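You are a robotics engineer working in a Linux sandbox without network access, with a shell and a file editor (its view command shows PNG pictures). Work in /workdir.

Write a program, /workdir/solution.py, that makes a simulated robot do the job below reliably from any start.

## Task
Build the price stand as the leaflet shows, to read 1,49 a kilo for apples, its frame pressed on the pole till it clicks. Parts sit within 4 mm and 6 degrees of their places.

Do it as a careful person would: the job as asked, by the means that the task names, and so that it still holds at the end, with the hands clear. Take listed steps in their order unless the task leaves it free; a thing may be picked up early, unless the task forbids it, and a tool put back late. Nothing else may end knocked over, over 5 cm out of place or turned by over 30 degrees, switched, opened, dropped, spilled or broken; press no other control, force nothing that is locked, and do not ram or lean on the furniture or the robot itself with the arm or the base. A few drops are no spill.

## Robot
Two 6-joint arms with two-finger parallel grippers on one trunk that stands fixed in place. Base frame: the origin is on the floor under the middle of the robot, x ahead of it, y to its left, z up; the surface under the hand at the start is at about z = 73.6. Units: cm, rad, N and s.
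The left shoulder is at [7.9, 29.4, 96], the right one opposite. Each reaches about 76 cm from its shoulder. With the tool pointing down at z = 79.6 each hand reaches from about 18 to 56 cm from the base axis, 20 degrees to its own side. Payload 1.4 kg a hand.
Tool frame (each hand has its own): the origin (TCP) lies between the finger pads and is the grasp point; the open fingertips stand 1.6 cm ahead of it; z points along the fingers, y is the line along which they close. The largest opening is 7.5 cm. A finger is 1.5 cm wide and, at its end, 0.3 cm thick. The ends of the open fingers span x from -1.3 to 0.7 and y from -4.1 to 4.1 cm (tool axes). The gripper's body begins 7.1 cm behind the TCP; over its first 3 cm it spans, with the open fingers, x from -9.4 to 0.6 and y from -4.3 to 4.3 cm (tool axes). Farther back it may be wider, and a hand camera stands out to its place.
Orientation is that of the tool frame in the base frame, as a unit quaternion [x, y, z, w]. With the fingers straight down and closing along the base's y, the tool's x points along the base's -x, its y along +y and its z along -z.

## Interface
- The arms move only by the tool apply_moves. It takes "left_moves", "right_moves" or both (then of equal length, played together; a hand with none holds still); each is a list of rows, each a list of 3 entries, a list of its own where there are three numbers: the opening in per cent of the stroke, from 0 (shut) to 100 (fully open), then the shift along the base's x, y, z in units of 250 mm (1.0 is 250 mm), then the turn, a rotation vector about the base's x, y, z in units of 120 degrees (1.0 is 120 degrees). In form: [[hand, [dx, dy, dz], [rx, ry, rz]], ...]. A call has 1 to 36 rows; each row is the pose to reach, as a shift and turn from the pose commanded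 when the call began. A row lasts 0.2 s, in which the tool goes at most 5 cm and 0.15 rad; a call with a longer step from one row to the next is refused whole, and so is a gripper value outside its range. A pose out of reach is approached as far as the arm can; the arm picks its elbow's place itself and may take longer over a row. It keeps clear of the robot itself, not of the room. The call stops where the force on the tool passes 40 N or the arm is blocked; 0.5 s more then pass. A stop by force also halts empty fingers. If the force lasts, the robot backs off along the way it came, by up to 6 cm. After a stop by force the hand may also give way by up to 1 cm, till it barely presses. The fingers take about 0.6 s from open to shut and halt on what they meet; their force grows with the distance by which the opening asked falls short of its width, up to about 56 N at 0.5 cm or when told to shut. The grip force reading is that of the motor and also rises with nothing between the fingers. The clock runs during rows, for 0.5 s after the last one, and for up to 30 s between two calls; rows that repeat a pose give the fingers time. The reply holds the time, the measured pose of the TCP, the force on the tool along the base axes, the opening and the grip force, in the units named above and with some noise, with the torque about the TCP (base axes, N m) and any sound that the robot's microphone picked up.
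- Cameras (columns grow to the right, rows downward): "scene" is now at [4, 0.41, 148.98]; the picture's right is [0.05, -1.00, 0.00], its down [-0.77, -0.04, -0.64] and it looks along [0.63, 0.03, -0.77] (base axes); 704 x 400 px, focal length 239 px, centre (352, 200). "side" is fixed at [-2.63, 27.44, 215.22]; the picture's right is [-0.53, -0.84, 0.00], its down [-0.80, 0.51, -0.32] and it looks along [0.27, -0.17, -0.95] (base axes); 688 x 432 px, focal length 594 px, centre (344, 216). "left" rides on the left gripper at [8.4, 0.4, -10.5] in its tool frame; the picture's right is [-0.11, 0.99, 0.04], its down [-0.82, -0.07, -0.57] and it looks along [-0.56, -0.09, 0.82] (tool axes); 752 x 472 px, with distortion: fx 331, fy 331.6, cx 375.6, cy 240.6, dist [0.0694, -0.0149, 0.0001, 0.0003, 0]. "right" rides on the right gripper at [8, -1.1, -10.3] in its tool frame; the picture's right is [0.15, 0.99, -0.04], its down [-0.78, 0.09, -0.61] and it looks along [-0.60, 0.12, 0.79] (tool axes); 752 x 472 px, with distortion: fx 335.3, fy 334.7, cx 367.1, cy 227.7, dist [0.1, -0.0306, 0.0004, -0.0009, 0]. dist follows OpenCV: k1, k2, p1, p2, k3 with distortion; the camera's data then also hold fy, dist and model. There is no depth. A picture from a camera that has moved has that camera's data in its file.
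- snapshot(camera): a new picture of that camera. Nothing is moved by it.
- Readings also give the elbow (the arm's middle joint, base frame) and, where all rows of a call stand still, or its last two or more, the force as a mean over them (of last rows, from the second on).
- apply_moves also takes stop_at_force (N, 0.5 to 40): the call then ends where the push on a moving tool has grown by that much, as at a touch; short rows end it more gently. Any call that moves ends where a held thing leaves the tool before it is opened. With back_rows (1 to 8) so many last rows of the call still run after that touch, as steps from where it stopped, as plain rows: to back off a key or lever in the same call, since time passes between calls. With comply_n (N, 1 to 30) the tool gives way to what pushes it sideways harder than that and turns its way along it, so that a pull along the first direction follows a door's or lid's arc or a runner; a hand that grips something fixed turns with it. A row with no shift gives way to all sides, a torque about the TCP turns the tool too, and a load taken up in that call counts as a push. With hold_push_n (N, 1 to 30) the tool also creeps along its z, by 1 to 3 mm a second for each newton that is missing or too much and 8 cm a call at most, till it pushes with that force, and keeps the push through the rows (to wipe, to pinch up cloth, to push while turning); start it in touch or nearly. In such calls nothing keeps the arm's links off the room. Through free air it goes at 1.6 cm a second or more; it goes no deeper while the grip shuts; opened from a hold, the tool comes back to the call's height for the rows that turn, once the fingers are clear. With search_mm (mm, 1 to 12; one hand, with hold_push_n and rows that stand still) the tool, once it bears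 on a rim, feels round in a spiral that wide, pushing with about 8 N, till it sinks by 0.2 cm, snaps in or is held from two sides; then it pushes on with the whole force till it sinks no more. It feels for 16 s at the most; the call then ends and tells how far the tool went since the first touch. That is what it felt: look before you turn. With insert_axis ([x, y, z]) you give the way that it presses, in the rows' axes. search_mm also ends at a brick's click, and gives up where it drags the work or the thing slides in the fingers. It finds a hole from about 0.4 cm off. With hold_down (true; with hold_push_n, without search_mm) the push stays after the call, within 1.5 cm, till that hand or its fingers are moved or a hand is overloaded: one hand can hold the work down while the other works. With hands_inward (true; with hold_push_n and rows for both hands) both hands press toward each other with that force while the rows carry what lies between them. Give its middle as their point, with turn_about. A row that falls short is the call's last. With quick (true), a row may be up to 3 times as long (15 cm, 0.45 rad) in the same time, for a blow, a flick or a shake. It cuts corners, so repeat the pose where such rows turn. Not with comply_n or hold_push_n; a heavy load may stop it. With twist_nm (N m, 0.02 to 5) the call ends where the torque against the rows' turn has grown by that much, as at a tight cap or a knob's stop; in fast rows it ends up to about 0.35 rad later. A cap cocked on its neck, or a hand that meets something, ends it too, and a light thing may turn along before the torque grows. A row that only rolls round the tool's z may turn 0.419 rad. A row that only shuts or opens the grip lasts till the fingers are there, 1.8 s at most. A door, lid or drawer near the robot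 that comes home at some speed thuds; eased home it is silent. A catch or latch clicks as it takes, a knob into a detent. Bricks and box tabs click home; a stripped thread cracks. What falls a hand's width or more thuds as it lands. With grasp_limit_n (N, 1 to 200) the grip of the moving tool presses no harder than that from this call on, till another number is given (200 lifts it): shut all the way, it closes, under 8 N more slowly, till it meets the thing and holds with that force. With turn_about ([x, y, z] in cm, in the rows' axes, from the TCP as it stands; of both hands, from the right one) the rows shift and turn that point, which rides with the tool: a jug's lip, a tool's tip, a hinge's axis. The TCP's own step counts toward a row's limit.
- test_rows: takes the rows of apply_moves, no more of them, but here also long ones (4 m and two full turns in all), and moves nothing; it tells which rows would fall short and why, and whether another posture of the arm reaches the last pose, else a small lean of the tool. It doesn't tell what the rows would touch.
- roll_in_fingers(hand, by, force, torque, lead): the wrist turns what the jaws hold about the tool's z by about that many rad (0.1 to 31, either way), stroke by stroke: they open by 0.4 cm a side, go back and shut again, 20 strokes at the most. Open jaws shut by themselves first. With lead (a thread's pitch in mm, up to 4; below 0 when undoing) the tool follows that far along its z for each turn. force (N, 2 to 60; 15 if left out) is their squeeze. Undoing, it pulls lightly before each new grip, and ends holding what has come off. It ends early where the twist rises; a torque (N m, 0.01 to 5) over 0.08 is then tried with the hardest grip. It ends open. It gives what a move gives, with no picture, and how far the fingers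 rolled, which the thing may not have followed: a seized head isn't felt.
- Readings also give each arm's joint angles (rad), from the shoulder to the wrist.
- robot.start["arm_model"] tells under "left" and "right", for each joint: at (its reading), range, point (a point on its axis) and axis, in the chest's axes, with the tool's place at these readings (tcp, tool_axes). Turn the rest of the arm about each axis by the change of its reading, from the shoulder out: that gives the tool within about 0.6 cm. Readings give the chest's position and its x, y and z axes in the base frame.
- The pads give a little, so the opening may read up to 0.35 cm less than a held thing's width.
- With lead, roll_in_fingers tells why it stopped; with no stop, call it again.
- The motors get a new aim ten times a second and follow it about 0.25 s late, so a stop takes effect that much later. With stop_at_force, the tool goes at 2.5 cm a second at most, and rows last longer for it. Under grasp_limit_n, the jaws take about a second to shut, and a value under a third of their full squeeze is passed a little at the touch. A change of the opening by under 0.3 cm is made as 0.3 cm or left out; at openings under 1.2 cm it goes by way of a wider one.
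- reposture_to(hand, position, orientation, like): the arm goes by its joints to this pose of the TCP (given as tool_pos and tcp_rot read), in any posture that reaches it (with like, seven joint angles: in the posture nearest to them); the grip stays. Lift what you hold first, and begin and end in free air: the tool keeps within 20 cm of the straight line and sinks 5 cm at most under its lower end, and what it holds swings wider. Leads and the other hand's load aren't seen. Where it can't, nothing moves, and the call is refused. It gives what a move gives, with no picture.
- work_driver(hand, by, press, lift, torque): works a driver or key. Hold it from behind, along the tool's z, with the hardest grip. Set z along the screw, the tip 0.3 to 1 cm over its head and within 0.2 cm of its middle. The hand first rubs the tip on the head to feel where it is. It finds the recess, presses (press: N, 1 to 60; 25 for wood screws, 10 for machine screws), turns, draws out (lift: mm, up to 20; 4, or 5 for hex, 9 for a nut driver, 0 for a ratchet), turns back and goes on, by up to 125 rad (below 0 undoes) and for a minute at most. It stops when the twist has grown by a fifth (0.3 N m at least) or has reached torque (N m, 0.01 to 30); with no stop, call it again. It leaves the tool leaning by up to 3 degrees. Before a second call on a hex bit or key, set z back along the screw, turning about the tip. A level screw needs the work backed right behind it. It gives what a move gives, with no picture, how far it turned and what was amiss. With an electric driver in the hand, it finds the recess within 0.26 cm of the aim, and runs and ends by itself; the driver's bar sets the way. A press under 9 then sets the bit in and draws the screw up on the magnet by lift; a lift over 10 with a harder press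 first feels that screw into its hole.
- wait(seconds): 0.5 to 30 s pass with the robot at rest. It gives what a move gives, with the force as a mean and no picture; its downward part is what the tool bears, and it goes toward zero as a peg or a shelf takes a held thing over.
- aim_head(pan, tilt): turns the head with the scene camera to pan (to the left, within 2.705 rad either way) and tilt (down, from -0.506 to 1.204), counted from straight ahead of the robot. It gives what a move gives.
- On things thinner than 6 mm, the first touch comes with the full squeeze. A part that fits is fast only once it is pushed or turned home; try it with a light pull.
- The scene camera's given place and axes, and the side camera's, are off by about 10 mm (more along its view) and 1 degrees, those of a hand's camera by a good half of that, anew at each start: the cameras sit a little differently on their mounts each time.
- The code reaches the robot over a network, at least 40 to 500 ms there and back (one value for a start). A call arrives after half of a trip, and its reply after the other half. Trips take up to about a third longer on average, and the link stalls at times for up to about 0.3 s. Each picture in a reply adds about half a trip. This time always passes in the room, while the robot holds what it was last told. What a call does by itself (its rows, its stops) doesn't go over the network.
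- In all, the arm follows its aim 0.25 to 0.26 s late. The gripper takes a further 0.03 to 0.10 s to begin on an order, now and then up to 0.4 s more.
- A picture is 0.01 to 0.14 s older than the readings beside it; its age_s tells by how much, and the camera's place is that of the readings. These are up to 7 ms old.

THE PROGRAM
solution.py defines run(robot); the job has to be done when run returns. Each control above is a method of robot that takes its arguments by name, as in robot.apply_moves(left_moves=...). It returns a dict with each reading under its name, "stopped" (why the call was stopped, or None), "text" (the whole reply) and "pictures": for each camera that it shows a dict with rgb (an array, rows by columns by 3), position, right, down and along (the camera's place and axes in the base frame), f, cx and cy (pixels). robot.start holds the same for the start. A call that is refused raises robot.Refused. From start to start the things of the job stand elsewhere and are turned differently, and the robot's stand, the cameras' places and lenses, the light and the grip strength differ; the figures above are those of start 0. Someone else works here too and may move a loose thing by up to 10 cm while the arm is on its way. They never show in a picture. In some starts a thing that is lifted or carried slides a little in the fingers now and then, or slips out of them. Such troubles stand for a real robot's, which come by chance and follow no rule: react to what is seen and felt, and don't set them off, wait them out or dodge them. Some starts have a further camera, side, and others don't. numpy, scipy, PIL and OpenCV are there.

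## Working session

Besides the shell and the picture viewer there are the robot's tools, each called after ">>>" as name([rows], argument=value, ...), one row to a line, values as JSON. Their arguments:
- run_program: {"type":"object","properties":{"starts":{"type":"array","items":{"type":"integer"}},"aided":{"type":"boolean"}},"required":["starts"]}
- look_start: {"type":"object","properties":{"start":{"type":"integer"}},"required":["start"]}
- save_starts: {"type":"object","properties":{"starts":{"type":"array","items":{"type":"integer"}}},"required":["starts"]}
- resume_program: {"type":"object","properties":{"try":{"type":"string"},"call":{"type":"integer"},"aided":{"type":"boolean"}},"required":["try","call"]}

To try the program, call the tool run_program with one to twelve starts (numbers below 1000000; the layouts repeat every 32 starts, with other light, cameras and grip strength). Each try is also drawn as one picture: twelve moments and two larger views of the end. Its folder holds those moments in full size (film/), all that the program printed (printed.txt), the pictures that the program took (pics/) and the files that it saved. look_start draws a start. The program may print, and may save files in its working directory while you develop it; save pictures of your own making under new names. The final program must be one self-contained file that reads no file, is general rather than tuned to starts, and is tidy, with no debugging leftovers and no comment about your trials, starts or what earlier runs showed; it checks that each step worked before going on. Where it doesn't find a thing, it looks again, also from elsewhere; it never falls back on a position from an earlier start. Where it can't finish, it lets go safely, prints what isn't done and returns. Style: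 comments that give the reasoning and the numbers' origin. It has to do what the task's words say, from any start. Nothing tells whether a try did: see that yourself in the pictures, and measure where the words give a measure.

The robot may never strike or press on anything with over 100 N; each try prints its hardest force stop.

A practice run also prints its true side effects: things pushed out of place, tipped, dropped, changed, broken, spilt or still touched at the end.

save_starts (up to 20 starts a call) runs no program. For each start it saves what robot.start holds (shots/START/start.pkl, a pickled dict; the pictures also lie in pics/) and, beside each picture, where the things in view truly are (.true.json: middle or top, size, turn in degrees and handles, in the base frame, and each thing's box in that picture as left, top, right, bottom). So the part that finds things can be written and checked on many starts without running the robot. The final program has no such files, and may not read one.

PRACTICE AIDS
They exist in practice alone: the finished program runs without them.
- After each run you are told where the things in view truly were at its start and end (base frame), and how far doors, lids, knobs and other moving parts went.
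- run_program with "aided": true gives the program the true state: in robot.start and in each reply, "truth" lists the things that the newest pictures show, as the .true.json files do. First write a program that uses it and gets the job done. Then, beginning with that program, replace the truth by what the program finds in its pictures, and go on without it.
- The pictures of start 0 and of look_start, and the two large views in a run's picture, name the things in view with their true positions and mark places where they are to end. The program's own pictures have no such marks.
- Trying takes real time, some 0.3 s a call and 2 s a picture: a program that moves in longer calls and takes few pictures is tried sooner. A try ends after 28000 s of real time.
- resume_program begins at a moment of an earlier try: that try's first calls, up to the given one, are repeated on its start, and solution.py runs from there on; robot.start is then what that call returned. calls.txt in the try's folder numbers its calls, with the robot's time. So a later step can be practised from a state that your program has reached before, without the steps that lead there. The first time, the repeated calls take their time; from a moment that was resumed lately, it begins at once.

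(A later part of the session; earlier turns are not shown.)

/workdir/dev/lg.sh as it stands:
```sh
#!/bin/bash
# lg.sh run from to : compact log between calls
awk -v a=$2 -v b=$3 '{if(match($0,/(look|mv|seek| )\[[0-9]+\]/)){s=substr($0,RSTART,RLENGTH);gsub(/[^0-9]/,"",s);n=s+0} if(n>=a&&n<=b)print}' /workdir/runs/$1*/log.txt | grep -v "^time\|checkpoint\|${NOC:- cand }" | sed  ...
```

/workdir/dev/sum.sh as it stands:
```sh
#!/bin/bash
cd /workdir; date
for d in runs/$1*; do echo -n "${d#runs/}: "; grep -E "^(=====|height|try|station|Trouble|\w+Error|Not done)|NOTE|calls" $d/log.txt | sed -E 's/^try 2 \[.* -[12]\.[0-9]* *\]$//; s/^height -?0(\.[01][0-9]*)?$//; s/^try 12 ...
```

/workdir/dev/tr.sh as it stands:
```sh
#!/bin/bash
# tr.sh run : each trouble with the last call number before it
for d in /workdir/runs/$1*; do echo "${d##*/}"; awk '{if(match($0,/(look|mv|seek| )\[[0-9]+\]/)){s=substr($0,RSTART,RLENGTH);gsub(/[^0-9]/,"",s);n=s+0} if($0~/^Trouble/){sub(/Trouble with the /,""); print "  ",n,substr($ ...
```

>>> run_program(starts=[512,513,516,518,519,523,524,529,531,535,542,543])

```text
start 512: the program ran to its end; ended at 1106 s after 421 calls; force stops 0; side effects: none; picture: runs/066_start512/film.png
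truly, at the start (base frame, cm): price stand foot middle [42.3, 10.0, 75.1], turned -28.0 degrees; square pole middle [40.8, 26.0, 78.7], turned -90.0 degrees; figure one tile middle [43.0, -27.5, 77.4], turned -76.0 degrees; figure four tile middle [50.2, -25.8, 77.4], turned -76.0 degrees; figure nine tile middle [39.7, -14.1, 77.4], turned -76.0 degrees; kilo tile middle [48.1, -11.6, 77.4], turned -85.0 degrees; apple card middle [44.3, 40.0, 80.6], turned -87.0 degrees; price frame middle [35.9, 45.5, 75.6], turned -48.0 degrees; parts board middle [40.2, 36.9, 75.2], turned -87.0 degrees; leaflet middle [66.5, 15.2, 86.9], turned -84.0 degrees; figure seven tile middle [41.3, -20.8, 77.4], turned -76.0 degrees; tile rack middle [44.9, -19.9, 74.9], turned -76.0 degrees; figure six tile middle [48.6, -19.0, 77.4], turned -76.0 degrees
truly, at the end (base frame, cm): price stand foot middle [28.8, 3.5, 75.1], turned 136.0 degrees; square pole middle [28.8, 3.5, 78.5], turned -43.0 degrees; figure one tile middle [23.6, 7.6, 86.6], turned -44.0 degrees; figure four tile middle [26.8, 4.7, 86.6], turned -44.0 degrees; figure nine tile middle [30.0, 1.6, 86.6], turned -44.0 degrees; kilo tile middle [33.2, -1.4, 86.6], turned -44.0 degrees; apple card middle [29.0, 3.7, 89.8], turned -44.0 degrees; price frame middle [28.8, 3.5, 84.7], turned -44.0 degrees; parts board middle [40.2, 36.9, 75.2], turned -87.0 degrees; figure seven tile middle [41.5, -20.8, 77.4], turned -76.0 degrees

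start 513: the program ran to its end; ended at 964 s after 348 calls; force stops 0; side effects: none; picture: runs/066_start513/film.png
truly, at the start (base frame, cm): price stand foot middle [41.2, -0.3, 75.6], turned -21.0 degrees; square pole middle [50.9, 9.6, 79.3], turned -167.0 degrees; figure one tile middle [44.2, -22.6, 77.9], turned -99.0 degrees; figure four tile middle [49.5, -37.9, 77.9], turned -99.0 degrees; figure nine tile middle [52.8, -24.6, 77.9], turned 79.0 degrees; kilo tile middle [41.9, -36.7, 77.9], turned 81.0 degrees; apple card middle [54.3, 24.1, 81.2], turned -86.0 degrees; price frame middle [40.2, 25.8, 75.8], turned -130.0 degrees; figure seven tile middle [43.1, -29.6, 77.9], turned -99.0 degrees; figure six tile middle [50.7, -30.9, 77.9], turned -99.0 degrees; parts board middle [50.1, 20.8, 75.7], turned -86.0 degrees; tile rack middle [46.9, -30.2, 75.4], turned -99.0 degrees
truly, at the end (base frame, cm): price stand foot middle [29.3, 6.7, 75.6], turned -44.0 degrees; square pole middle [29.2, 6.7, 79.1], turned 136.0 degrees; figure one tile middle [24.0, 11.1, 87.5], turned -44.0 degrees; figure four tile middle [27.2, 8.0, 87.5], turned -44.0 degrees; figure nine tile middle [30.5, 4.8, 87.5], turned -44.0 degrees; kilo tile middle [33.8, 1.6, 87.5], turned -44.0 degrees; apple card middle [29.5, 6.9, 90.8], turned -44.0 degrees; price frame middle [29.2, 6.7, 85.5], turned -44.0 degrees; figure seven tile middle [43.2, -29.6, 77.9], turned -100.0 degrees; figure six tile middle [51.0, -31.0, 77.9], turned -100.0 degrees; tile rack middle [47.0, -30.3, 75.4], turned -100.0 degrees

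start 516: the program ran to its end; ended at 788 s after 319 calls; force stops 0; side effects: none; picture: runs/066_start516/film.png
truly, at the start (base frame, cm): price stand foot middle [53.0, 1.5, 76.1], turned 47.0 degrees; square pole middle [54.1, 24.1, 79.6], turned 15.0 degrees; figure one tile middle [42.4, -28.5, 78.3], turned -82.0 degrees; figure four tile middle [49.8, -27.5, 78.3], turned -82.0 degrees; figure nine tile middle [40.6, -15.0, 78.3], turned -82.0 degrees; kilo tile middle [47.8, -14.0, 78.3], turned -82.0 degrees; apple card middle [57.1, 36.0, 81.4], turned -81.0 degrees; price frame middle [43.4, 19.5, 76.2], turned 9.0 degrees; figure seven tile middle [41.5, -21.8, 78.3], turned -82.0 degrees; tile rack middle [45.1, -21.3, 75.9], turned -82.0 degrees; parts board middle [53.4, 32.5, 76.2], turned -81.0 degrees; figure six tile middle [48.7, -20.8, 78.3], turned -82.0 degrees
truly, at the end (base frame, cm): price stand foot middle [32.6, -2.9, 76.1], turned 46.0 degrees; square pole middle [32.6, -2.9, 79.4], turned -44.0 degrees; figure one tile middle [27.6, 1.3, 87.4], turned -44.0 degrees; figure four tile middle [30.7, -1.7, 87.4], turned -44.0 degrees; figure nine tile middle [33.8, -4.7, 87.4], turned -44.0 degrees; kilo tile middle [37.1, -7.7, 87.4], turned -44.0 degrees; apple card middle [32.9, -2.6, 90.6], turned -44.0 degrees; price frame middle [32.6, -2.9, 85.5], turned -44.0 degrees; parts board middle [53.4, 32.5, 76.2], turned -81.0 degrees; figure seven tile middle [41.6, -21.7, 78.3], turned -82.0 degrees

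start 518: the program ran to its end; ended at 929 s after 336 calls; force stops 0; side effects: none; picture: runs/066_start518/film.png
truly, at the start (base frame, cm): price stand foot middle [57.3, 9.1, 74.8], turned 59.0 degrees; square pole middle [53.9, 24.1, 78.7], turned -1.0 degrees; figure one tile middle [34.9, -20.4, 77.2], turned -106.0 degrees; figure four tile middle [42.7, -22.6, 77.2], turned -106.0 degrees; figure nine tile middle [38.7, -5.7, 77.2], turned -106.0 degrees; kilo tile middle [47.2, -8.0, 77.2], turned -106.0 degrees; apple card middle [58.3, 37.1, 80.7], turned -85.0 degrees; price frame middle [42.3, 10.8, 74.2], turned -68.0 degrees; figure seven tile middle [36.7, -13.0, 77.2], turned -106.0 degrees; figure six tile middle [45.1, -15.4, 77.2], turned -106.0 degrees; tile rack middle [40.9, -14.2, 74.6], turned -106.0 degrees; parts board middle [53.8, 33.5, 74.9], turned -85.0 degrees
truly, at the end (base frame, cm): price stand foot middle [34.0, 30.2, 74.8], turned 26.0 degrees; square pole middle [34.0, 30.2, 78.5], turned -64.0 degrees; figure one tile middle [30.4, 36.5, 87.4], turned -64.0 degrees; figure four tile middle [32.5, 32.1, 87.4], turned -64.0 degrees; figure nine tile middle [34.6, 27.7, 87.4], turned -64.0 degrees; kilo tile middle [36.7, 23.3, 87.4], turned -65.0 degrees; apple card middle [34.3, 30.3, 90.9], turned -64.0 degrees; price frame middle [34.0, 30.2, 85.3], turned -64.0 degrees

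start 519: the program ran to its end; ended at 893 s after 350 calls; force stops 0; side effects: none; picture: runs/066_start519/film.png
truly, at the start (base frame, cm): price stand foot middle [56.3, -3.2, 74.9], turned 160.0 degrees; square pole middle [45.7, 19.9, 78.3], turned -124.0 degrees; figure one tile middle [50.1, -32.7, 77.0], turned -84.0 degrees; figure four tile middle [57.5, -31.7, 77.0], turned -83.0 degrees; figure nine tile middle [48.5, -19.2, 77.0], turned -83.0 degrees; kilo tile middle [55.7, -18.3, 77.0], turned -83.0 degrees; apple card middle [55.4, 30.2, 80.2], turned -116.0 degrees; price frame middle [39.4, -4.4, 74.4], turned 82.0 degrees; parts board middle [50.4, 29.5, 74.9], turned -116.0 degrees; figure seven tile middle [49.4, -25.9, 77.0], turned -83.0 degrees; tile rack middle [53.0, -25.5, 74.7], turned -83.0 degrees; figure six tile middle [56.6, -25.0, 77.0], turned -83.0 degrees
truly, at the end (base frame, cm): price stand foot middle [32.3, -24.9, 74.9], turned 135.0 degrees; square pole middle [32.2, -24.9, 78.2], turned -135.0 degrees; figure one tile middle [27.3, -20.7, 86.1], turned -45.0 degrees; figure four tile middle [30.4, -23.7, 86.1], turned -45.0 degrees; figure nine tile middle [33.4, -26.8, 86.1], turned -45.0 degrees; kilo tile middle [36.5, -29.8, 86.1], turned -45.0 degrees; apple card middle [32.4, -24.7, 89.3], turned -45.0 degrees; price frame middle [32.2, -24.9, 84.2], turned -45.0 degrees; figure seven tile middle [49.4, -25.9, 77.0], turned -83.0 degrees; parts board middle [50.3, 29.6, 74.9], turned -116.0 degrees

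start 523: the program ran to its end; ended at 977 s after 376 calls; force stops 0; side effects: none; picture: runs/066_start523/film.png
truly, at the start (base frame, cm): price stand foot middle [51.1, 1.1, 75.6], turned 175.0 degrees; square pole middle [45.7, 14.6, 79.2], turned -81.0 degrees; figure one tile middle [40.0, -31.7, 77.9], turned -78.0 degrees; figure four tile middle [47.6, -30.1, 77.9], turned -78.0 degrees; figure nine tile middle [44.7, -16.5, 77.9], turned -78.0 degrees; kilo tile middle [38.1, -16.8, 77.9], turned -72.0 degrees; apple card middle [49.9, 28.4, 81.1], turned -89.0 degrees; price frame middle [73.9, 31.8, 75.2], turned 93.0 degrees; figure seven tile middle [38.6, -24.9, 77.9], turned -78.0 degrees; figure six tile middle [46.2, -23.3, 77.9], turned -78.0 degrees; tile rack middle [42.5, -24.0, 75.5], turned -78.0 degrees; parts board middle [45.6, 25.5, 75.7], turned -89.0 degrees; leaflet middle [73.4, -9.3, 87.4], turned -88.0 degrees
truly, at the end (base frame, cm): price stand foot middle [30.8, -0.7, 75.6], turned 155.0 degrees; square pole middle [30.8, -0.7, 79.0], turned -25.0 degrees; figure one tile middle [24.4, 1.6, 87.1], turned -25.0 degrees; figure four tile middle [28.5, -0.3, 87.1], turned -25.0 degrees; figure nine tile middle [32.5, -2.2, 87.1], turned -25.0 degrees; kilo tile middle [36.5, -4.0, 87.1], turned -25.0 degrees; apple card middle [30.9, -0.6, 90.4], turned -25.0 degrees; price frame middle [30.8, -0.7, 85.2], turned -25.0 degrees; figure seven tile middle [38.7, -24.9, 77.9], turned -78.0 degrees; parts board middle [45.6, 25.5, 75.7], turned -89.0 degrees

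start 524: the program ran to its end; ended at 855 s after 367 calls; force stops 0; side effects: none; picture: runs/066_start524/film.png
truly, at the start (base frame, cm): price stand foot middle [45.6, -2.8, 75.2], turned -3.0 degrees; square pole middle [51.3, 16.9, 78.9], turned -84.0 degrees; figure one tile middle [52.9, -36.3, 77.5], turned -79.0 degrees; figure four tile middle [60.9, -34.7, 77.5], turned -79.0 degrees; figure nine tile middle [50.1, -21.9, 77.5], turned -79.0 degrees; kilo tile middle [58.4, -20.3, 77.5], turned -79.0 degrees; apple card middle [56.1, 31.4, 80.9], turned -91.0 degrees; price frame middle [65.5, 22.9, 74.7], turned 92.0 degrees; figure seven tile middle [51.5, -29.1, 77.5], turned -79.0 degrees; tile rack middle [55.6, -28.3, 75.0], turned -79.0 degrees; figure six tile middle [59.8, -27.5, 77.5], turned -79.0 degrees; parts board middle [51.5, 28.4, 75.3], turned -91.0 degrees
truly, at the end (base frame, cm): price stand foot middle [32.9, -1.0, 75.2], turned -5.0 degrees; square pole middle [32.9, -1.0, 78.7], turned 175.0 degrees; figure one tile middle [25.8, -0.8, 87.3], turned -5.0 degrees; figure four tile middle [30.5, -1.3, 87.3], turned -5.0 degrees; figure nine tile middle [35.2, -1.7, 87.3], turned -5.0 degrees; kilo tile middle [39.9, -2.2, 87.3], turned -5.0 degrees; apple card middle [33.0, -0.6, 90.7], turned -5.0 degrees; price frame middle [32.9, -1.0, 85.3], turned -5.0 degrees; figure seven tile middle [51.4, -29.0, 77.5], turned -80.0 degrees; parts board middle [51.5, 28.4, 75.3], turned -91.0 degrees

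start 529: the program ran to its end; ended at 1529 s after 626 calls; force stops 0; side effects: none; picture: runs/066_start529/film.png
truly, at the start (base frame, cm): price stand foot middle [45.1, 5.5, 75.8], turned -105.0 degrees; square pole middle [57.1, 21.4, 79.5], turned 1.0 degrees; figure one tile middle [39.4, -24.4, 78.1], turned -64.0 degrees; figure four tile middle [46.6, -20.9, 78.1], turned -64.0 degrees; figure nine tile middle [33.1, -11.3, 78.1], turned -64.0 degrees; kilo tile middle [40.4, -7.8, 78.1], turned -64.0 degrees; apple card middle [63.0, 35.3, 81.5], turned -96.0 degrees; price frame middle [48.0, 32.5, 75.9], turned -120.0 degrees; figure seven tile middle [36.2, -17.8, 78.1], turned -64.0 degrees; figure six tile middle [43.5, -14.4, 78.1], turned -64.0 degrees; tile rack middle [40.0, -16.0, 75.6], turned -64.0 degrees; parts board middle [58.2, 32.7, 75.9], turned -96.0 degrees
truly, at the end (base frame, cm): price stand foot middle [28.8, -30.3, 75.8], turned -95.0 degrees; square pole middle [28.8, -30.3, 79.3], turned -95.0 degrees; figure one tile middle [21.9, -30.1, 87.8], turned -6.0 degrees; figure four tile middle [26.4, -30.5, 87.8], turned -6.0 degrees; kilo tile middle [35.6, -31.5, 87.8], turned -6.0 degrees; apple card middle [28.9, -29.8, 91.2], turned -6.0 degrees; price frame middle [28.8, -30.3, 85.8], turned -6.0 degrees; figure seven tile middle [36.6, -17.7, 78.1], turned -64.0 degrees

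start 531: the program ran to its end; ended at 778 s after 306 calls; force stops 0; side effects: none; picture: runs/066_start531/film.png
truly, at the start (base frame, cm): price stand foot middle [57.9, -0.6, 75.7], turned 98.0 degrees; square pole middle [57.8, 22.5, 79.1], turned -64.0 degrees; figure one tile middle [40.2, -26.2, 77.8], turned -120.0 degrees; figure four tile middle [46.6, -29.9, 77.8], turned -120.0 degrees; figure nine tile middle [46.8, -14.6, 77.8], turned -119.0 degrees; kilo tile middle [53.3, -18.4, 77.8], turned -120.0 degrees; apple card middle [53.4, 32.9, 80.9], turned -70.0 degrees; price frame middle [38.9, 12.9, 75.2], turned -138.0 degrees; parts board middle [53.6, 28.8, 75.8], turned -61.0 degrees; figure seven tile middle [43.5, -20.4, 77.8], turned -120.0 degrees; figure six tile middle [49.9, -24.1, 77.8], turned -120.0 degrees; tile rack middle [46.6, -22.2, 75.5], turned -120.0 degrees
truly, at the end (base frame, cm): price stand foot middle [31.9, -8.1, 75.7], turned 135.0 degrees; square pole middle [31.9, -8.1, 78.9], turned 46.0 degrees; figure one tile middle [27.0, -4.0, 86.7], turned -44.0 degrees; figure four tile middle [30.0, -6.9, 86.7], turned -44.0 degrees; figure nine tile middle [33.1, -9.9, 86.7], turned -44.0 degrees; kilo tile middle [36.1, -12.9, 86.7], turned -44.0 degrees; apple card middle [32.1, -7.8, 89.8], turned -44.0 degrees; price frame middle [31.9, -8.1, 84.8], turned -44.0 degrees

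start 535: the program ran to its end; ended at 961 s after 340 calls; force stops 0; side effects: none; picture: runs/066_start535/film.png
truly, at the start (base frame, cm): price stand foot middle [35.7, 6.3, 75.5], turned -176.0 degrees; square pole middle [45.3, 35.0, 79.1], turned 45.0 degrees; figure one tile middle [50.0, -6.4, 77.7], turned -96.0 degrees; figure four tile middle [57.5, -7.2, 77.7], turned -96.0 degrees; figure nine tile middle [51.5, 7.5, 77.7], turned -96.0 degrees; kilo tile middle [59.0, 6.7, 77.7], turned -96.0 degrees; apple card middle [39.8, 47.1, 81.0], turned -51.0 degrees; price frame middle [34.5, 30.0, 75.5], turned 69.0 degrees; parts board middle [38.4, 43.5, 75.6], turned -51.0 degrees; figure seven tile middle [50.8, 0.5, 77.7], turned -96.0 degrees; tile rack middle [54.5, 0.1, 75.3], turned -96.0 degrees; figure six tile middle [58.3, -0.3, 77.7], turned -96.0 degrees; leaflet middle [72.5, 21.5, 87.2], turned -81.0 degrees
truly, at the end (base frame, cm): price stand foot middle [28.3, 5.9, 75.5], turned -155.0 degrees; square pole middle [28.3, 6.0, 78.9], turned 115.0 degrees; figure one tile middle [25.0, 11.8, 87.0], turned -65.0 degrees; figure four tile middle [27.0, 7.7, 87.1], turned -65.0 degrees; figure nine tile middle [28.8, 3.7, 87.1], turned -65.0 degrees; kilo tile middle [30.7, -0.3, 87.1], turned -65.0 degrees; apple card middle [28.6, 6.1, 90.3], turned -65.0 degrees; price frame middle [28.3, 6.0, 85.1], turned -65.0 degrees; parts board middle [38.5, 43.6, 75.6], turned -51.0 degrees

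start 542: the program ran to its end; ended at 1405 s after 435 calls; force stops 0; side effects: none; picture: runs/066_start542/film.png
truly, at the start (base frame, cm): price stand foot middle [48.9, 5.5, 76.6], turned -101.0 degrees; square pole middle [57.9, 24.0, 80.4], turned 105.0 degrees; figure one tile middle [45.8, -26.8, 78.9], turned -71.0 degrees; figure four tile middle [53.4, -24.1, 78.9], turned -71.0 degrees; figure nine tile middle [40.9, -12.6, 78.9], turned -71.0 degrees; kilo tile middle [48.8, -9.9, 78.9], turned -71.0 degrees; apple card middle [60.5, 39.3, 82.4], turned -82.0 degrees; price frame middle [46.4, 27.9, 76.7], turned -20.0 degrees; figure seven tile middle [43.4, -19.7, 78.9], turned -71.0 degrees; figure six tile middle [51.2, -17.0, 78.9], turned -71.0 degrees; tile rack middle [47.2, -18.4, 76.3], turned -71.0 degrees; parts board middle [56.3, 35.6, 76.7], turned -82.0 degrees
truly, at the end (base frame, cm): price stand foot middle [33.9, -33.0, 76.6], turned -44.0 degrees; square pole middle [33.9, -33.0, 80.2], turned 46.0 degrees; figure one tile middle [28.4, -28.3, 88.9], turned -45.0 degrees; figure four tile middle [31.7, -31.7, 88.9], turned -45.0 degrees; figure nine tile middle [35.1, -35.1, 88.9], turned -45.0 degrees; kilo tile middle [38.5, -38.4, 88.9], turned -45.0 degrees; apple card middle [38.1, -53.7, 75.1], turned -45.0 degrees; price frame middle [33.9, -33.0, 86.8], turned -45.0 degrees; figure seven tile middle [43.5, -19.7, 78.9], turned -71.0 degrees; parts board middle [55.6, 36.5, 76.7], turned -98.0 degrees

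start 543: the program ran to its end; ended at 943 s after 340 calls; force stops 0; side effects: none; picture: runs/066_start543/film.png
truly, at the start (base frame, cm): price stand foot middle [58.0, -5.4, 75.6], turned 124.0 degrees; square pole middle [55.2, 16.5, 79.5], turned 106.0 degrees; figure one tile middle [47.3, -35.4, 78.0], turned -88.0 degrees; figure four tile middle [55.4, -35.2, 78.0], turned -88.0 degrees; figure nine tile middle [46.8, -20.5, 78.0], turned -88.0 degrees; kilo tile middle [55.1, -20.2, 78.0], turned -88.0 degrees; apple card middle [53.6, 32.0, 81.5], turned -67.0 degrees; price frame middle [40.8, 16.8, 75.7], turned 56.0 degrees; figure seven tile middle [47.1, -27.9, 78.0], turned -88.0 degrees; parts board middle [50.6, 27.3, 75.8], turned -67.0 degrees; tile rack middle [51.1, -27.8, 75.4], turned -88.0 degrees; figure six tile middle [55.4, -27.7, 78.0], turned -88.0 degrees
truly, at the end (base frame, cm): price stand foot middle [32.6, -12.4, 75.6], turned -156.0 degrees; square pole middle [32.6, -12.4, 79.3], turned 24.0 degrees; figure one tile middle [29.2, -6.0, 88.1], turned -66.0 degrees; figure four tile middle [31.1, -10.4, 88.1], turned -66.0 degrees; figure nine tile middle [33.0, -14.8, 88.1], turned -66.0 degrees; kilo tile middle [35.0, -19.2, 88.1], turned -66.0 degrees; apple card middle [32.9, -12.3, 91.5], turned -66.0 degrees; price frame middle [32.6, -12.4, 86.0], turned -66.0 degrees; figure seven tile middle [47.2, -27.9, 78.0], turned -88.0 degrees
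```

```bash
cd /workdir && dev/sum.sh 066
```

```text
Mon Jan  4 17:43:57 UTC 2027
066_start512: |su |fo |po |fr |on |fo |ni |ki |ca ! the card doesn't go in |ca ! the card doesn't go in |ca height -0.26 |ch time 1970 calls 421 
066_start513: |su |fo |po try 2 [ 0.16 -0.08 -0.12] |fr ! the frame can't be seen where expected |fr try 2 [-0.25 0.14 0.03] |on |fo |ni |ki |ca height -0.28 |ch time 1515 calls 348 
066_start516: |su |fo |po ! the pole can't be seen where expected |po |fr |on |fo |ni |ki |ca height -0.21 |ch time 1334 calls 319 
066_start518: |su |fo |po |fr |on |fo |ni |ki |ca |ch time 1264 calls 336 
066_start519: |su |fo |po |fr |on |fo |ni |ki |ca ! no hand can reach the card |ca |ch time 1469 calls 350 
066_start523: |su |fo  [23] ['stopped in row 9 (left hand): the held thing left the tool; the commanded pose is now the measured one'] ! the left arm was stopped (stopped in row 9 (left hand): the held thing left the tool; the commanded pose is now the measured one |fo  [42] ['stopped in row 23 (left hand): the held thing left the tool; the commanded pose is now the measured one'] ! the left arm was stopped (stopped in row 23 (left hand): the held thing left the tool; the commanded pose is now the measured on |fo  [59] ['stopped in row 10 (right hand): the held thing left the tool; the commanded pose is now the measured one'] ! the right arm was stopped (stopped in row 10 (right hand): the held thing left the tool; the commanded pose is now the measured  |fo ! the foot can't be seen where expected |fo  [81] ['stopped in row 12 (right hand): the held thing left the tool; the commanded pose is now the measured one'] ! the right arm was stopped (stopped in row 12 (right hand): the held thing left the tool; the commanded pose is now the measured  |fo |po |fr |on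 |fo |ni |ki |ca |ch time 1514 calls 376 
066_start524: |su |fo |po |fr |on |fo |ni |ki |ca |ch time 1334 calls 367 
066_start529: |su |fo |po |fr try 17 |on  [157] ["right hand out of reach, approached as far as the arm can: row 3 (row 3: the arm would meet the robot's body; short by 0.  [162] ["right hand out of reach, approached as far as the arm can: row 2 (row 2: the arm would meet the robot's body; short by 2.  [165] ["right hand out of reach, approached as far as the arm can: row 2 (row 2: the arm would meet the robot's body; short by 2.  [168] ["right hand out of reach, approached as far as the arm can: row 2 (row 2: the arm would meet the robot's body; short by 2.  [171] ["right hand out of reach, approached as far as the arm can: row 2 (row 2: the arm would meet the robot's body; short by 2.  [174] ["right hand out of reach, approached as far as the arm can: row 2 (row 2: the arm would meet the robot's body; short by 2.  [177] ["right hand out of reach, approached as far as the arm can: row 1 (row 1: the arm would meet the robot's body; short by 0.  [180] ["right hand out of reach, approached as far as the arm can: row 1 (row 1: the arm would meet the robot's body; short by 2.  [183] ["right hand out of reach, approached as far as the arm can: row 1 (row 1: the arm would meet the robot's body; short by 1. ! the right arm was stopped (out of reach) |on  [198] ["right hand out of reach, approached as far as the arm can: row 2 (row 2: the arm would meet the robot's body; short by 0.  [203] ["right hand out of reach, approached as far as the arm can: row 2 (row 2: the arm would meet the robot's body; short by 2.  [206] ["right hand out of reach, approached as far as the arm can: row 2 (row 2: the arm would meet the robot's body; short by 1.  [209] ["right hand out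 of reach, approached as far as the arm can: row 2 (row 2: the arm would meet the robot's body; short by 2.  [212] ["right hand out of reach, approached as far as the arm can: row 2 (row 2: the arm would meet the robot's body; short by 2.  [215] ["right hand out of reach, approached as far as the arm can: row 2 (row 2: the arm would meet the robot's body; short by 2.  [218] ["right hand out of reach, approached as far as the arm can: row 2 (row 2: the arm would meet the robot's body; short by 0. ! the right arm was stopped (out of reach) |on  [233] ["right hand out of reach, approached as far as the arm can: row 2 (row 2: the arm would meet the robot's body; short by 0.  [238] ["right hand out of reach, approached as far as the arm can: row 1 (row 1: the arm would meet the robot's body; short by 0.  [241] ["right hand out of reach, approached as far as the arm can: row 1 (row 1: the arm would meet the robot's body; short by 0.  [244] ["right hand out of reach, approached as far as the arm can: row 1 (row 1: the arm would meet the robot's body; short by 0.  [247] ["right hand out of reach, approached as far as the arm can: row 1 (row 1: the arm would meet the robot's body; short by 0.  [250] ["right hand out of reach, approached as far as the arm can: row 1 (row 1: the arm would meet the robot's body; short by 0.  [253] ["right hand out of reach, approached as far as the arm can: row 1 (row 1: the arm would meet the robot's body; short by 0.  [256] ["right hand out of reach, approached as far as the arm can: row 1 (row 1: the arm would meet the robot's body; short by 2.  [259] ["right hand out of reach, approached as far as the arm can: row 1 (row 1: the arm would meet the robot's body; short by 0. ! the right arm was stopped (out of reach) |on try 1 [ 0.09 0.12 -1.15] |fo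  [360] ["right hand out of reach, approached as far as the arm can: row 30 (row 30: the arm would meet the robot's body; short by  |ni |ki |ca  [494] ["right hand out of reach, approached as far as the arm can: row 9 (row 9: the arm would meet the robot's body; short by 0.  [499] ["right hand out of reach, approached as far as the arm can: row 7 (row 7: the arm would meet the robot's body; short by 0. try rock  [502] ["right hand out of reach, approached as far as the arm can: row 3 (row 3: the arm would meet the robot's body; short by 0. ! the right arm was stopped (out of reach) |ca  [539] ['the right forearm leant on something, up to 11 N'] ! the card can't be seen where expected |ca  [606] ["right hand out of reach, approached as far as the arm can: row 13 (row 13: the arm would meet the robot's body; short by  |ch time 2082 calls 626 
066_start531: |su |fo |po |fr try 17 |on |fo |ni |ki |ca |ch time 1296 calls 306 
066_start535: |su |fo |po |fr |on |fo |ni |ki ! the tile kilo didn't come up as it should |ki |ca |ch height -0.21 time 1422 calls 340 
066_start542: |su |fo |po |fr try 2 [-0.12 0.41 0.02] try 2 [ 0.1 0.06 -0.89] |on |fo |ni |ki |ca ! the card can't be seen where expected |ca ! the card and the frame can't be seen where expected |ca ! the card and the frame can't be seen where expected |ca ! the card and the frame can't be seen where expected |ca ! the card and the frame can't be seen where expected |ca ! the card and the frame can't be seen where expected |ca ! the card and the frame can't be seen where expected |ca ! the card and the frame can't be seen where expected |ca ! the card and the frame can't be seen where expected Not done: card, check time 2374 calls 435 
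066_start543: |su |fo |po |fr |on |fo |ni |ki |ca try 2 [1.79 0.58 0.47] |ch time 1387 calls 340 
```

```bash
cd /workdir && dev/tr.sh 066_start542; dev/tr.sh 066_start512; dev/tr.sh 066_start529; grep -n "===== card" -m1 -B2 runs/066_start542/log.txt | cut -c1-100; dev/lg.sh 066_start542 300 372 200
```

```text
066_start542
   316 card: the card can't be seen where expected
   360 card: the card and the frame can't be seen where expected
   369 card: the card and the frame can't be seen where expected
   378 card: the card and the frame can't be seen where expected
   387 card: the card and the frame can't be seen where expected
   396 card: the card and the frame can't be seen where expected
   405 card: the card and the frame can't be seen where expected
   414 card: the card and the frame can't be seen where expected
   423 card: the card and the frame can't be seen where expected
066_start512
   328 card: the card doesn't go in
   386 card: the card doesn't go in
066_start529
   183 tile one: the right arm was stopped (out of reach)
   218 tile one: the right arm was stopped (out of reach)
   259 tile one: the right arm was stopped (out of reach)
   502 card: the right arm was stopped (out of reach)
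   552 card: the card can't be seen where expected
423- look[289] r+l doubt[0.39, 0.2] 6.7s S[0.69] foot:0.98/0.87 pole:0.00/0.57 frame:0.65/0.74 nine:
424-height -0.02
425:===== card
 mv[300] l settle 0.3 miss [0.4 -0. 0.9] F [-5.9, 1.2, -0.4] w7.16
 mv[301] l settle 1.0 miss [0.2 -0.0 0.6] F [1.2, -0.2, 0.4] w7.16
 mv[302] l settle 0.7 miss [-0. 0.0 0.] F [-2.9, -0.1, 0.7] w7.16
 mv[303] l grip 0.0 miss [0.1 -0.1 0.0] F [0.9, 0.5, 1.2] w0.36
 mv[305] l trace 5.5 miss [0.1 -0.0 -0.] F [-5.0, 0.6, -1.0]
 look[306] l S[0.7] card:0.7 board:0.9 dl[0.0 0.1 0.0 -0.5 0.3 0.2] d_card[0.0 -0.2 0.0 -0.7 0.9 0.1]
 mv[308] l travel 47.1 miss [0.2 -0.0 0.4] F [2.9, -2.6, -0.2]
 look[309] l S[0.6] card:0.6 dl[0. -0. -0. 0. 0. 0.] d_card[0.1 -0.0 0.0 -0.1 0.4 -0.1]
 mv[311] r travel 45.7 miss [-0.0 -0.0 -0.1] F [1.8, 0.7, 2.6]
 look[313] r+l S[0.6] card:0.72/0.7 dr[-0.0 0.2 -0.0 0.6 -0.3 0.9] dl[0. 0.2 0.0 -1.2 -0.2 -1.3] d_card[-0.0 -0.2 -0.0 0.0 0.0 1.8]
 mv[314] r trace 2.7 miss [0. -0.0 0.0] F [-0.3, -1.0, 1.9]
 look[316] r+l S[0.4, 0.4] card:0.43/0.6 dr[0. 0. 0. 0. 0. 0.] dl[0. 0. 0. 0. 0. 0.] d_card[0. 0. 0. 0. 0. 0.]
Trouble with the card: the card can't be seen where expected
===== card
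 mv[318] r trace 5.0 miss [-0.0 -0.0 0.0] F [-1.3, 1.1, -1.6]
 mv[320] r travel 45.2 miss [0. 0.1 -0.2] F [-1.2, 0.7, 0.2]
 mv[321] l travel 54.9 miss [-0.2 0.1 -0.2] F [-2.0, -2.7, -2.0]
 seek[323] foot scene True 2.3s table
 seek[323] board scene True 0.7s table
 seek[323] rack scene True 1.1s table
 mv[325] l travel 60.5 miss [0.1 -0.1 0.4] F [-0.7, -0.5, 1.7]
 look[326] l S[0.7] card:0.8 dl[0. 0. -0. -0. 0. 0.] d_card[0.0 -0.0 -0.0 0.0 -0.1 0.0]
 mv[328] r travel 36.5 miss [-0.0 -0.0 0.3] F [2.1, 0.0, 2.2]
 look[330] r+l S[0.6, 0.7] card:0.72/0.8 dr[1.7 0.3 0.0 -0.6 5.7 -0.2] dl[0.1 0.3 -1.6 -0.3 0.7 -0.2] d_card[1.3 -0.3 1.1 -0.0 -0.5 0.4]
 mv[331] r travel 3.4 miss [0.0 0.0 -0.1] F [-0.7, -1.1, -1.9]
 look[333] r+l S[0.55, 0.7] card:0.76/0.7 dr[0.1 0.3 0.1 0.1 0.2 0.2] dl[-0.0 0.0 -0.0 -0.1 -0.0 -0.2] d_card[-0.1 -0.0 0.1 0.1 0.5 0.3]
 mv[334] r trace 2.3 miss [0.0 0.0 -0.1] F [-0.4, -0.3, 1.2]
 look[336] r+l S[0.59, 0.6] card:0.61/0.8 dr[-0.0 0.1 -0.0 0.7 0.0 0.1] dl[0.0 0.0 0.0 -0.0 0.0 -0.4] d_card[0.1 -0.0 -0.1 0.1 -0.5 0.3]
 mv[337] r settle 0.4 miss [-0.0 0.0 -0.0] F [-2.1, -0.1, -1.8] w3.02
 mv[338] r trace 3.5 miss [-0.0 0. -0.1] F [-2.8, -0.5, -1.6]
 look[340] r+l S[0.61, 0.6] card:0.62/0.8 dr[0.0 0.0 0.0 0.6 -0.0 1.3] dl[-0.0 0.0 -0.0 -0.4 -0.0 -0.2] d_card[-0. -0.0 0. -0.1 -0.0 0.4]
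 mv[341] r settle 0.2 miss [-0.0 0.0 0.0] F [-0.5, -0.8, -0.2] w3.02
 mv[342] r settle 0.0 miss [0.0 -0.0 0.0] F [-1.4, -0.3, 0.2] w3.02
 mv[343] r settle 0.0 miss [0.0 -0.0 -0.0] F [-0.3, -0.1, -0.5] w3.02
 mv[344] r settle 0.0 miss [-0.0 0.1 0.0] F [-0.5, 0.2, -1.4] w3.02
 mv[345] r settle 0.1 miss [0.0 -0.1 -0.0] F [0.3, -0.6, 0.8] w3.02
 mv[346] r grip 0.0 miss [-0.0 -0.1 -0.2] F [-1.2, -1.1, 0.3] w0.36
 mv[348] l grip 0.0 miss [0.0 0.0 0.6] F [-1.5, 1.2, 1.3] w0.36
 mv[350] l grip 0.0 miss [0.0 0.0 -0.0] F [0.2, -0.5, 1.5] w2.84
 mv[352] l trace 5.0 miss [-0.0 -0.0 -0.3] F [1.2, -3.0, -1.0]
 look[353] r S[0.6, 0.5] card:0.6 dr[0. 0. -0. -0. 0. 0.] d_card[0.2 -0.0 0.0 -1.0 -0.7 0.8]
 mv[355] l travel 56.0 miss [-0.0 -0.0 -0.3] F [-1.4, -2.3, -1.3]
 mv[357] r travel 18.5 miss [0. 0.0 0.1] F [-1.2, -1.4, -3.9]
 mv[358] l travel 65.0 miss [0.1 0.0 -0.0] F [-2.7, 2.0, -2.1]
 look[360] r+l S[0.41, 0.34, 0.3, 0.46, 0.29, 0.31, 0.17, 0.2] foot:0.84/0.0 pole:0.33/0.0 frame:0.62/0.7 nine:0.32/0.4 one:0.39/0.0 kilo:0.44/0.6 four:0.36/0.0 card:0.62/0.6 dr[0. 0. 0. 0. 0. 0.] dl[
Trouble with the card: the card and the frame can't be seen where expected
===== card
 mv[362] l travel 65.0 miss [0.1 -0.0 -0.] F [2.5, 2.3, 2.1]
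 mv[363] r travel 26.3 miss [0.1 -0.1 0.4] F [-0.5, 2.2, -2.1]
 seek[365] foot scene True 1.4s table
 seek[365] board scene True 0.7s table
 seek[365] rack scene True 1.2s table
 mv[366] r travel 27.3 miss [-0.5 -0.4 -0.1] F [0.8, -0.3, 0.8]
 mv[367] l travel 64.9 miss [0.1 -0. -0.1] F [-4.0, 2.7, -2.7]
 look[369] r+l S[0.35, 0.31, 0.34, 0.34, 0.34, 0.32, 0.36, 0.4] foot:0.82/0.0 pole:0.36/0.0 frame:0.66/0.3 nine:0.52/0.0 one:0.65/0.0 kilo:0.42/0.0 four:0.46/0.0 card:0.40/0.8 dr[0. 0. 0. 0. 0. 0.] dl
Trouble with the card: the card and the frame can't be seen where expected
===== card
 mv[371] l travel 65.0 miss [0.2 -0.0 -0.0] F [2.6, 0.9, 2.0]
 mv[372] r travel 26.7 miss [0.1 -0.0 0.1] F [-2.0, 2.3, -1.3]
```

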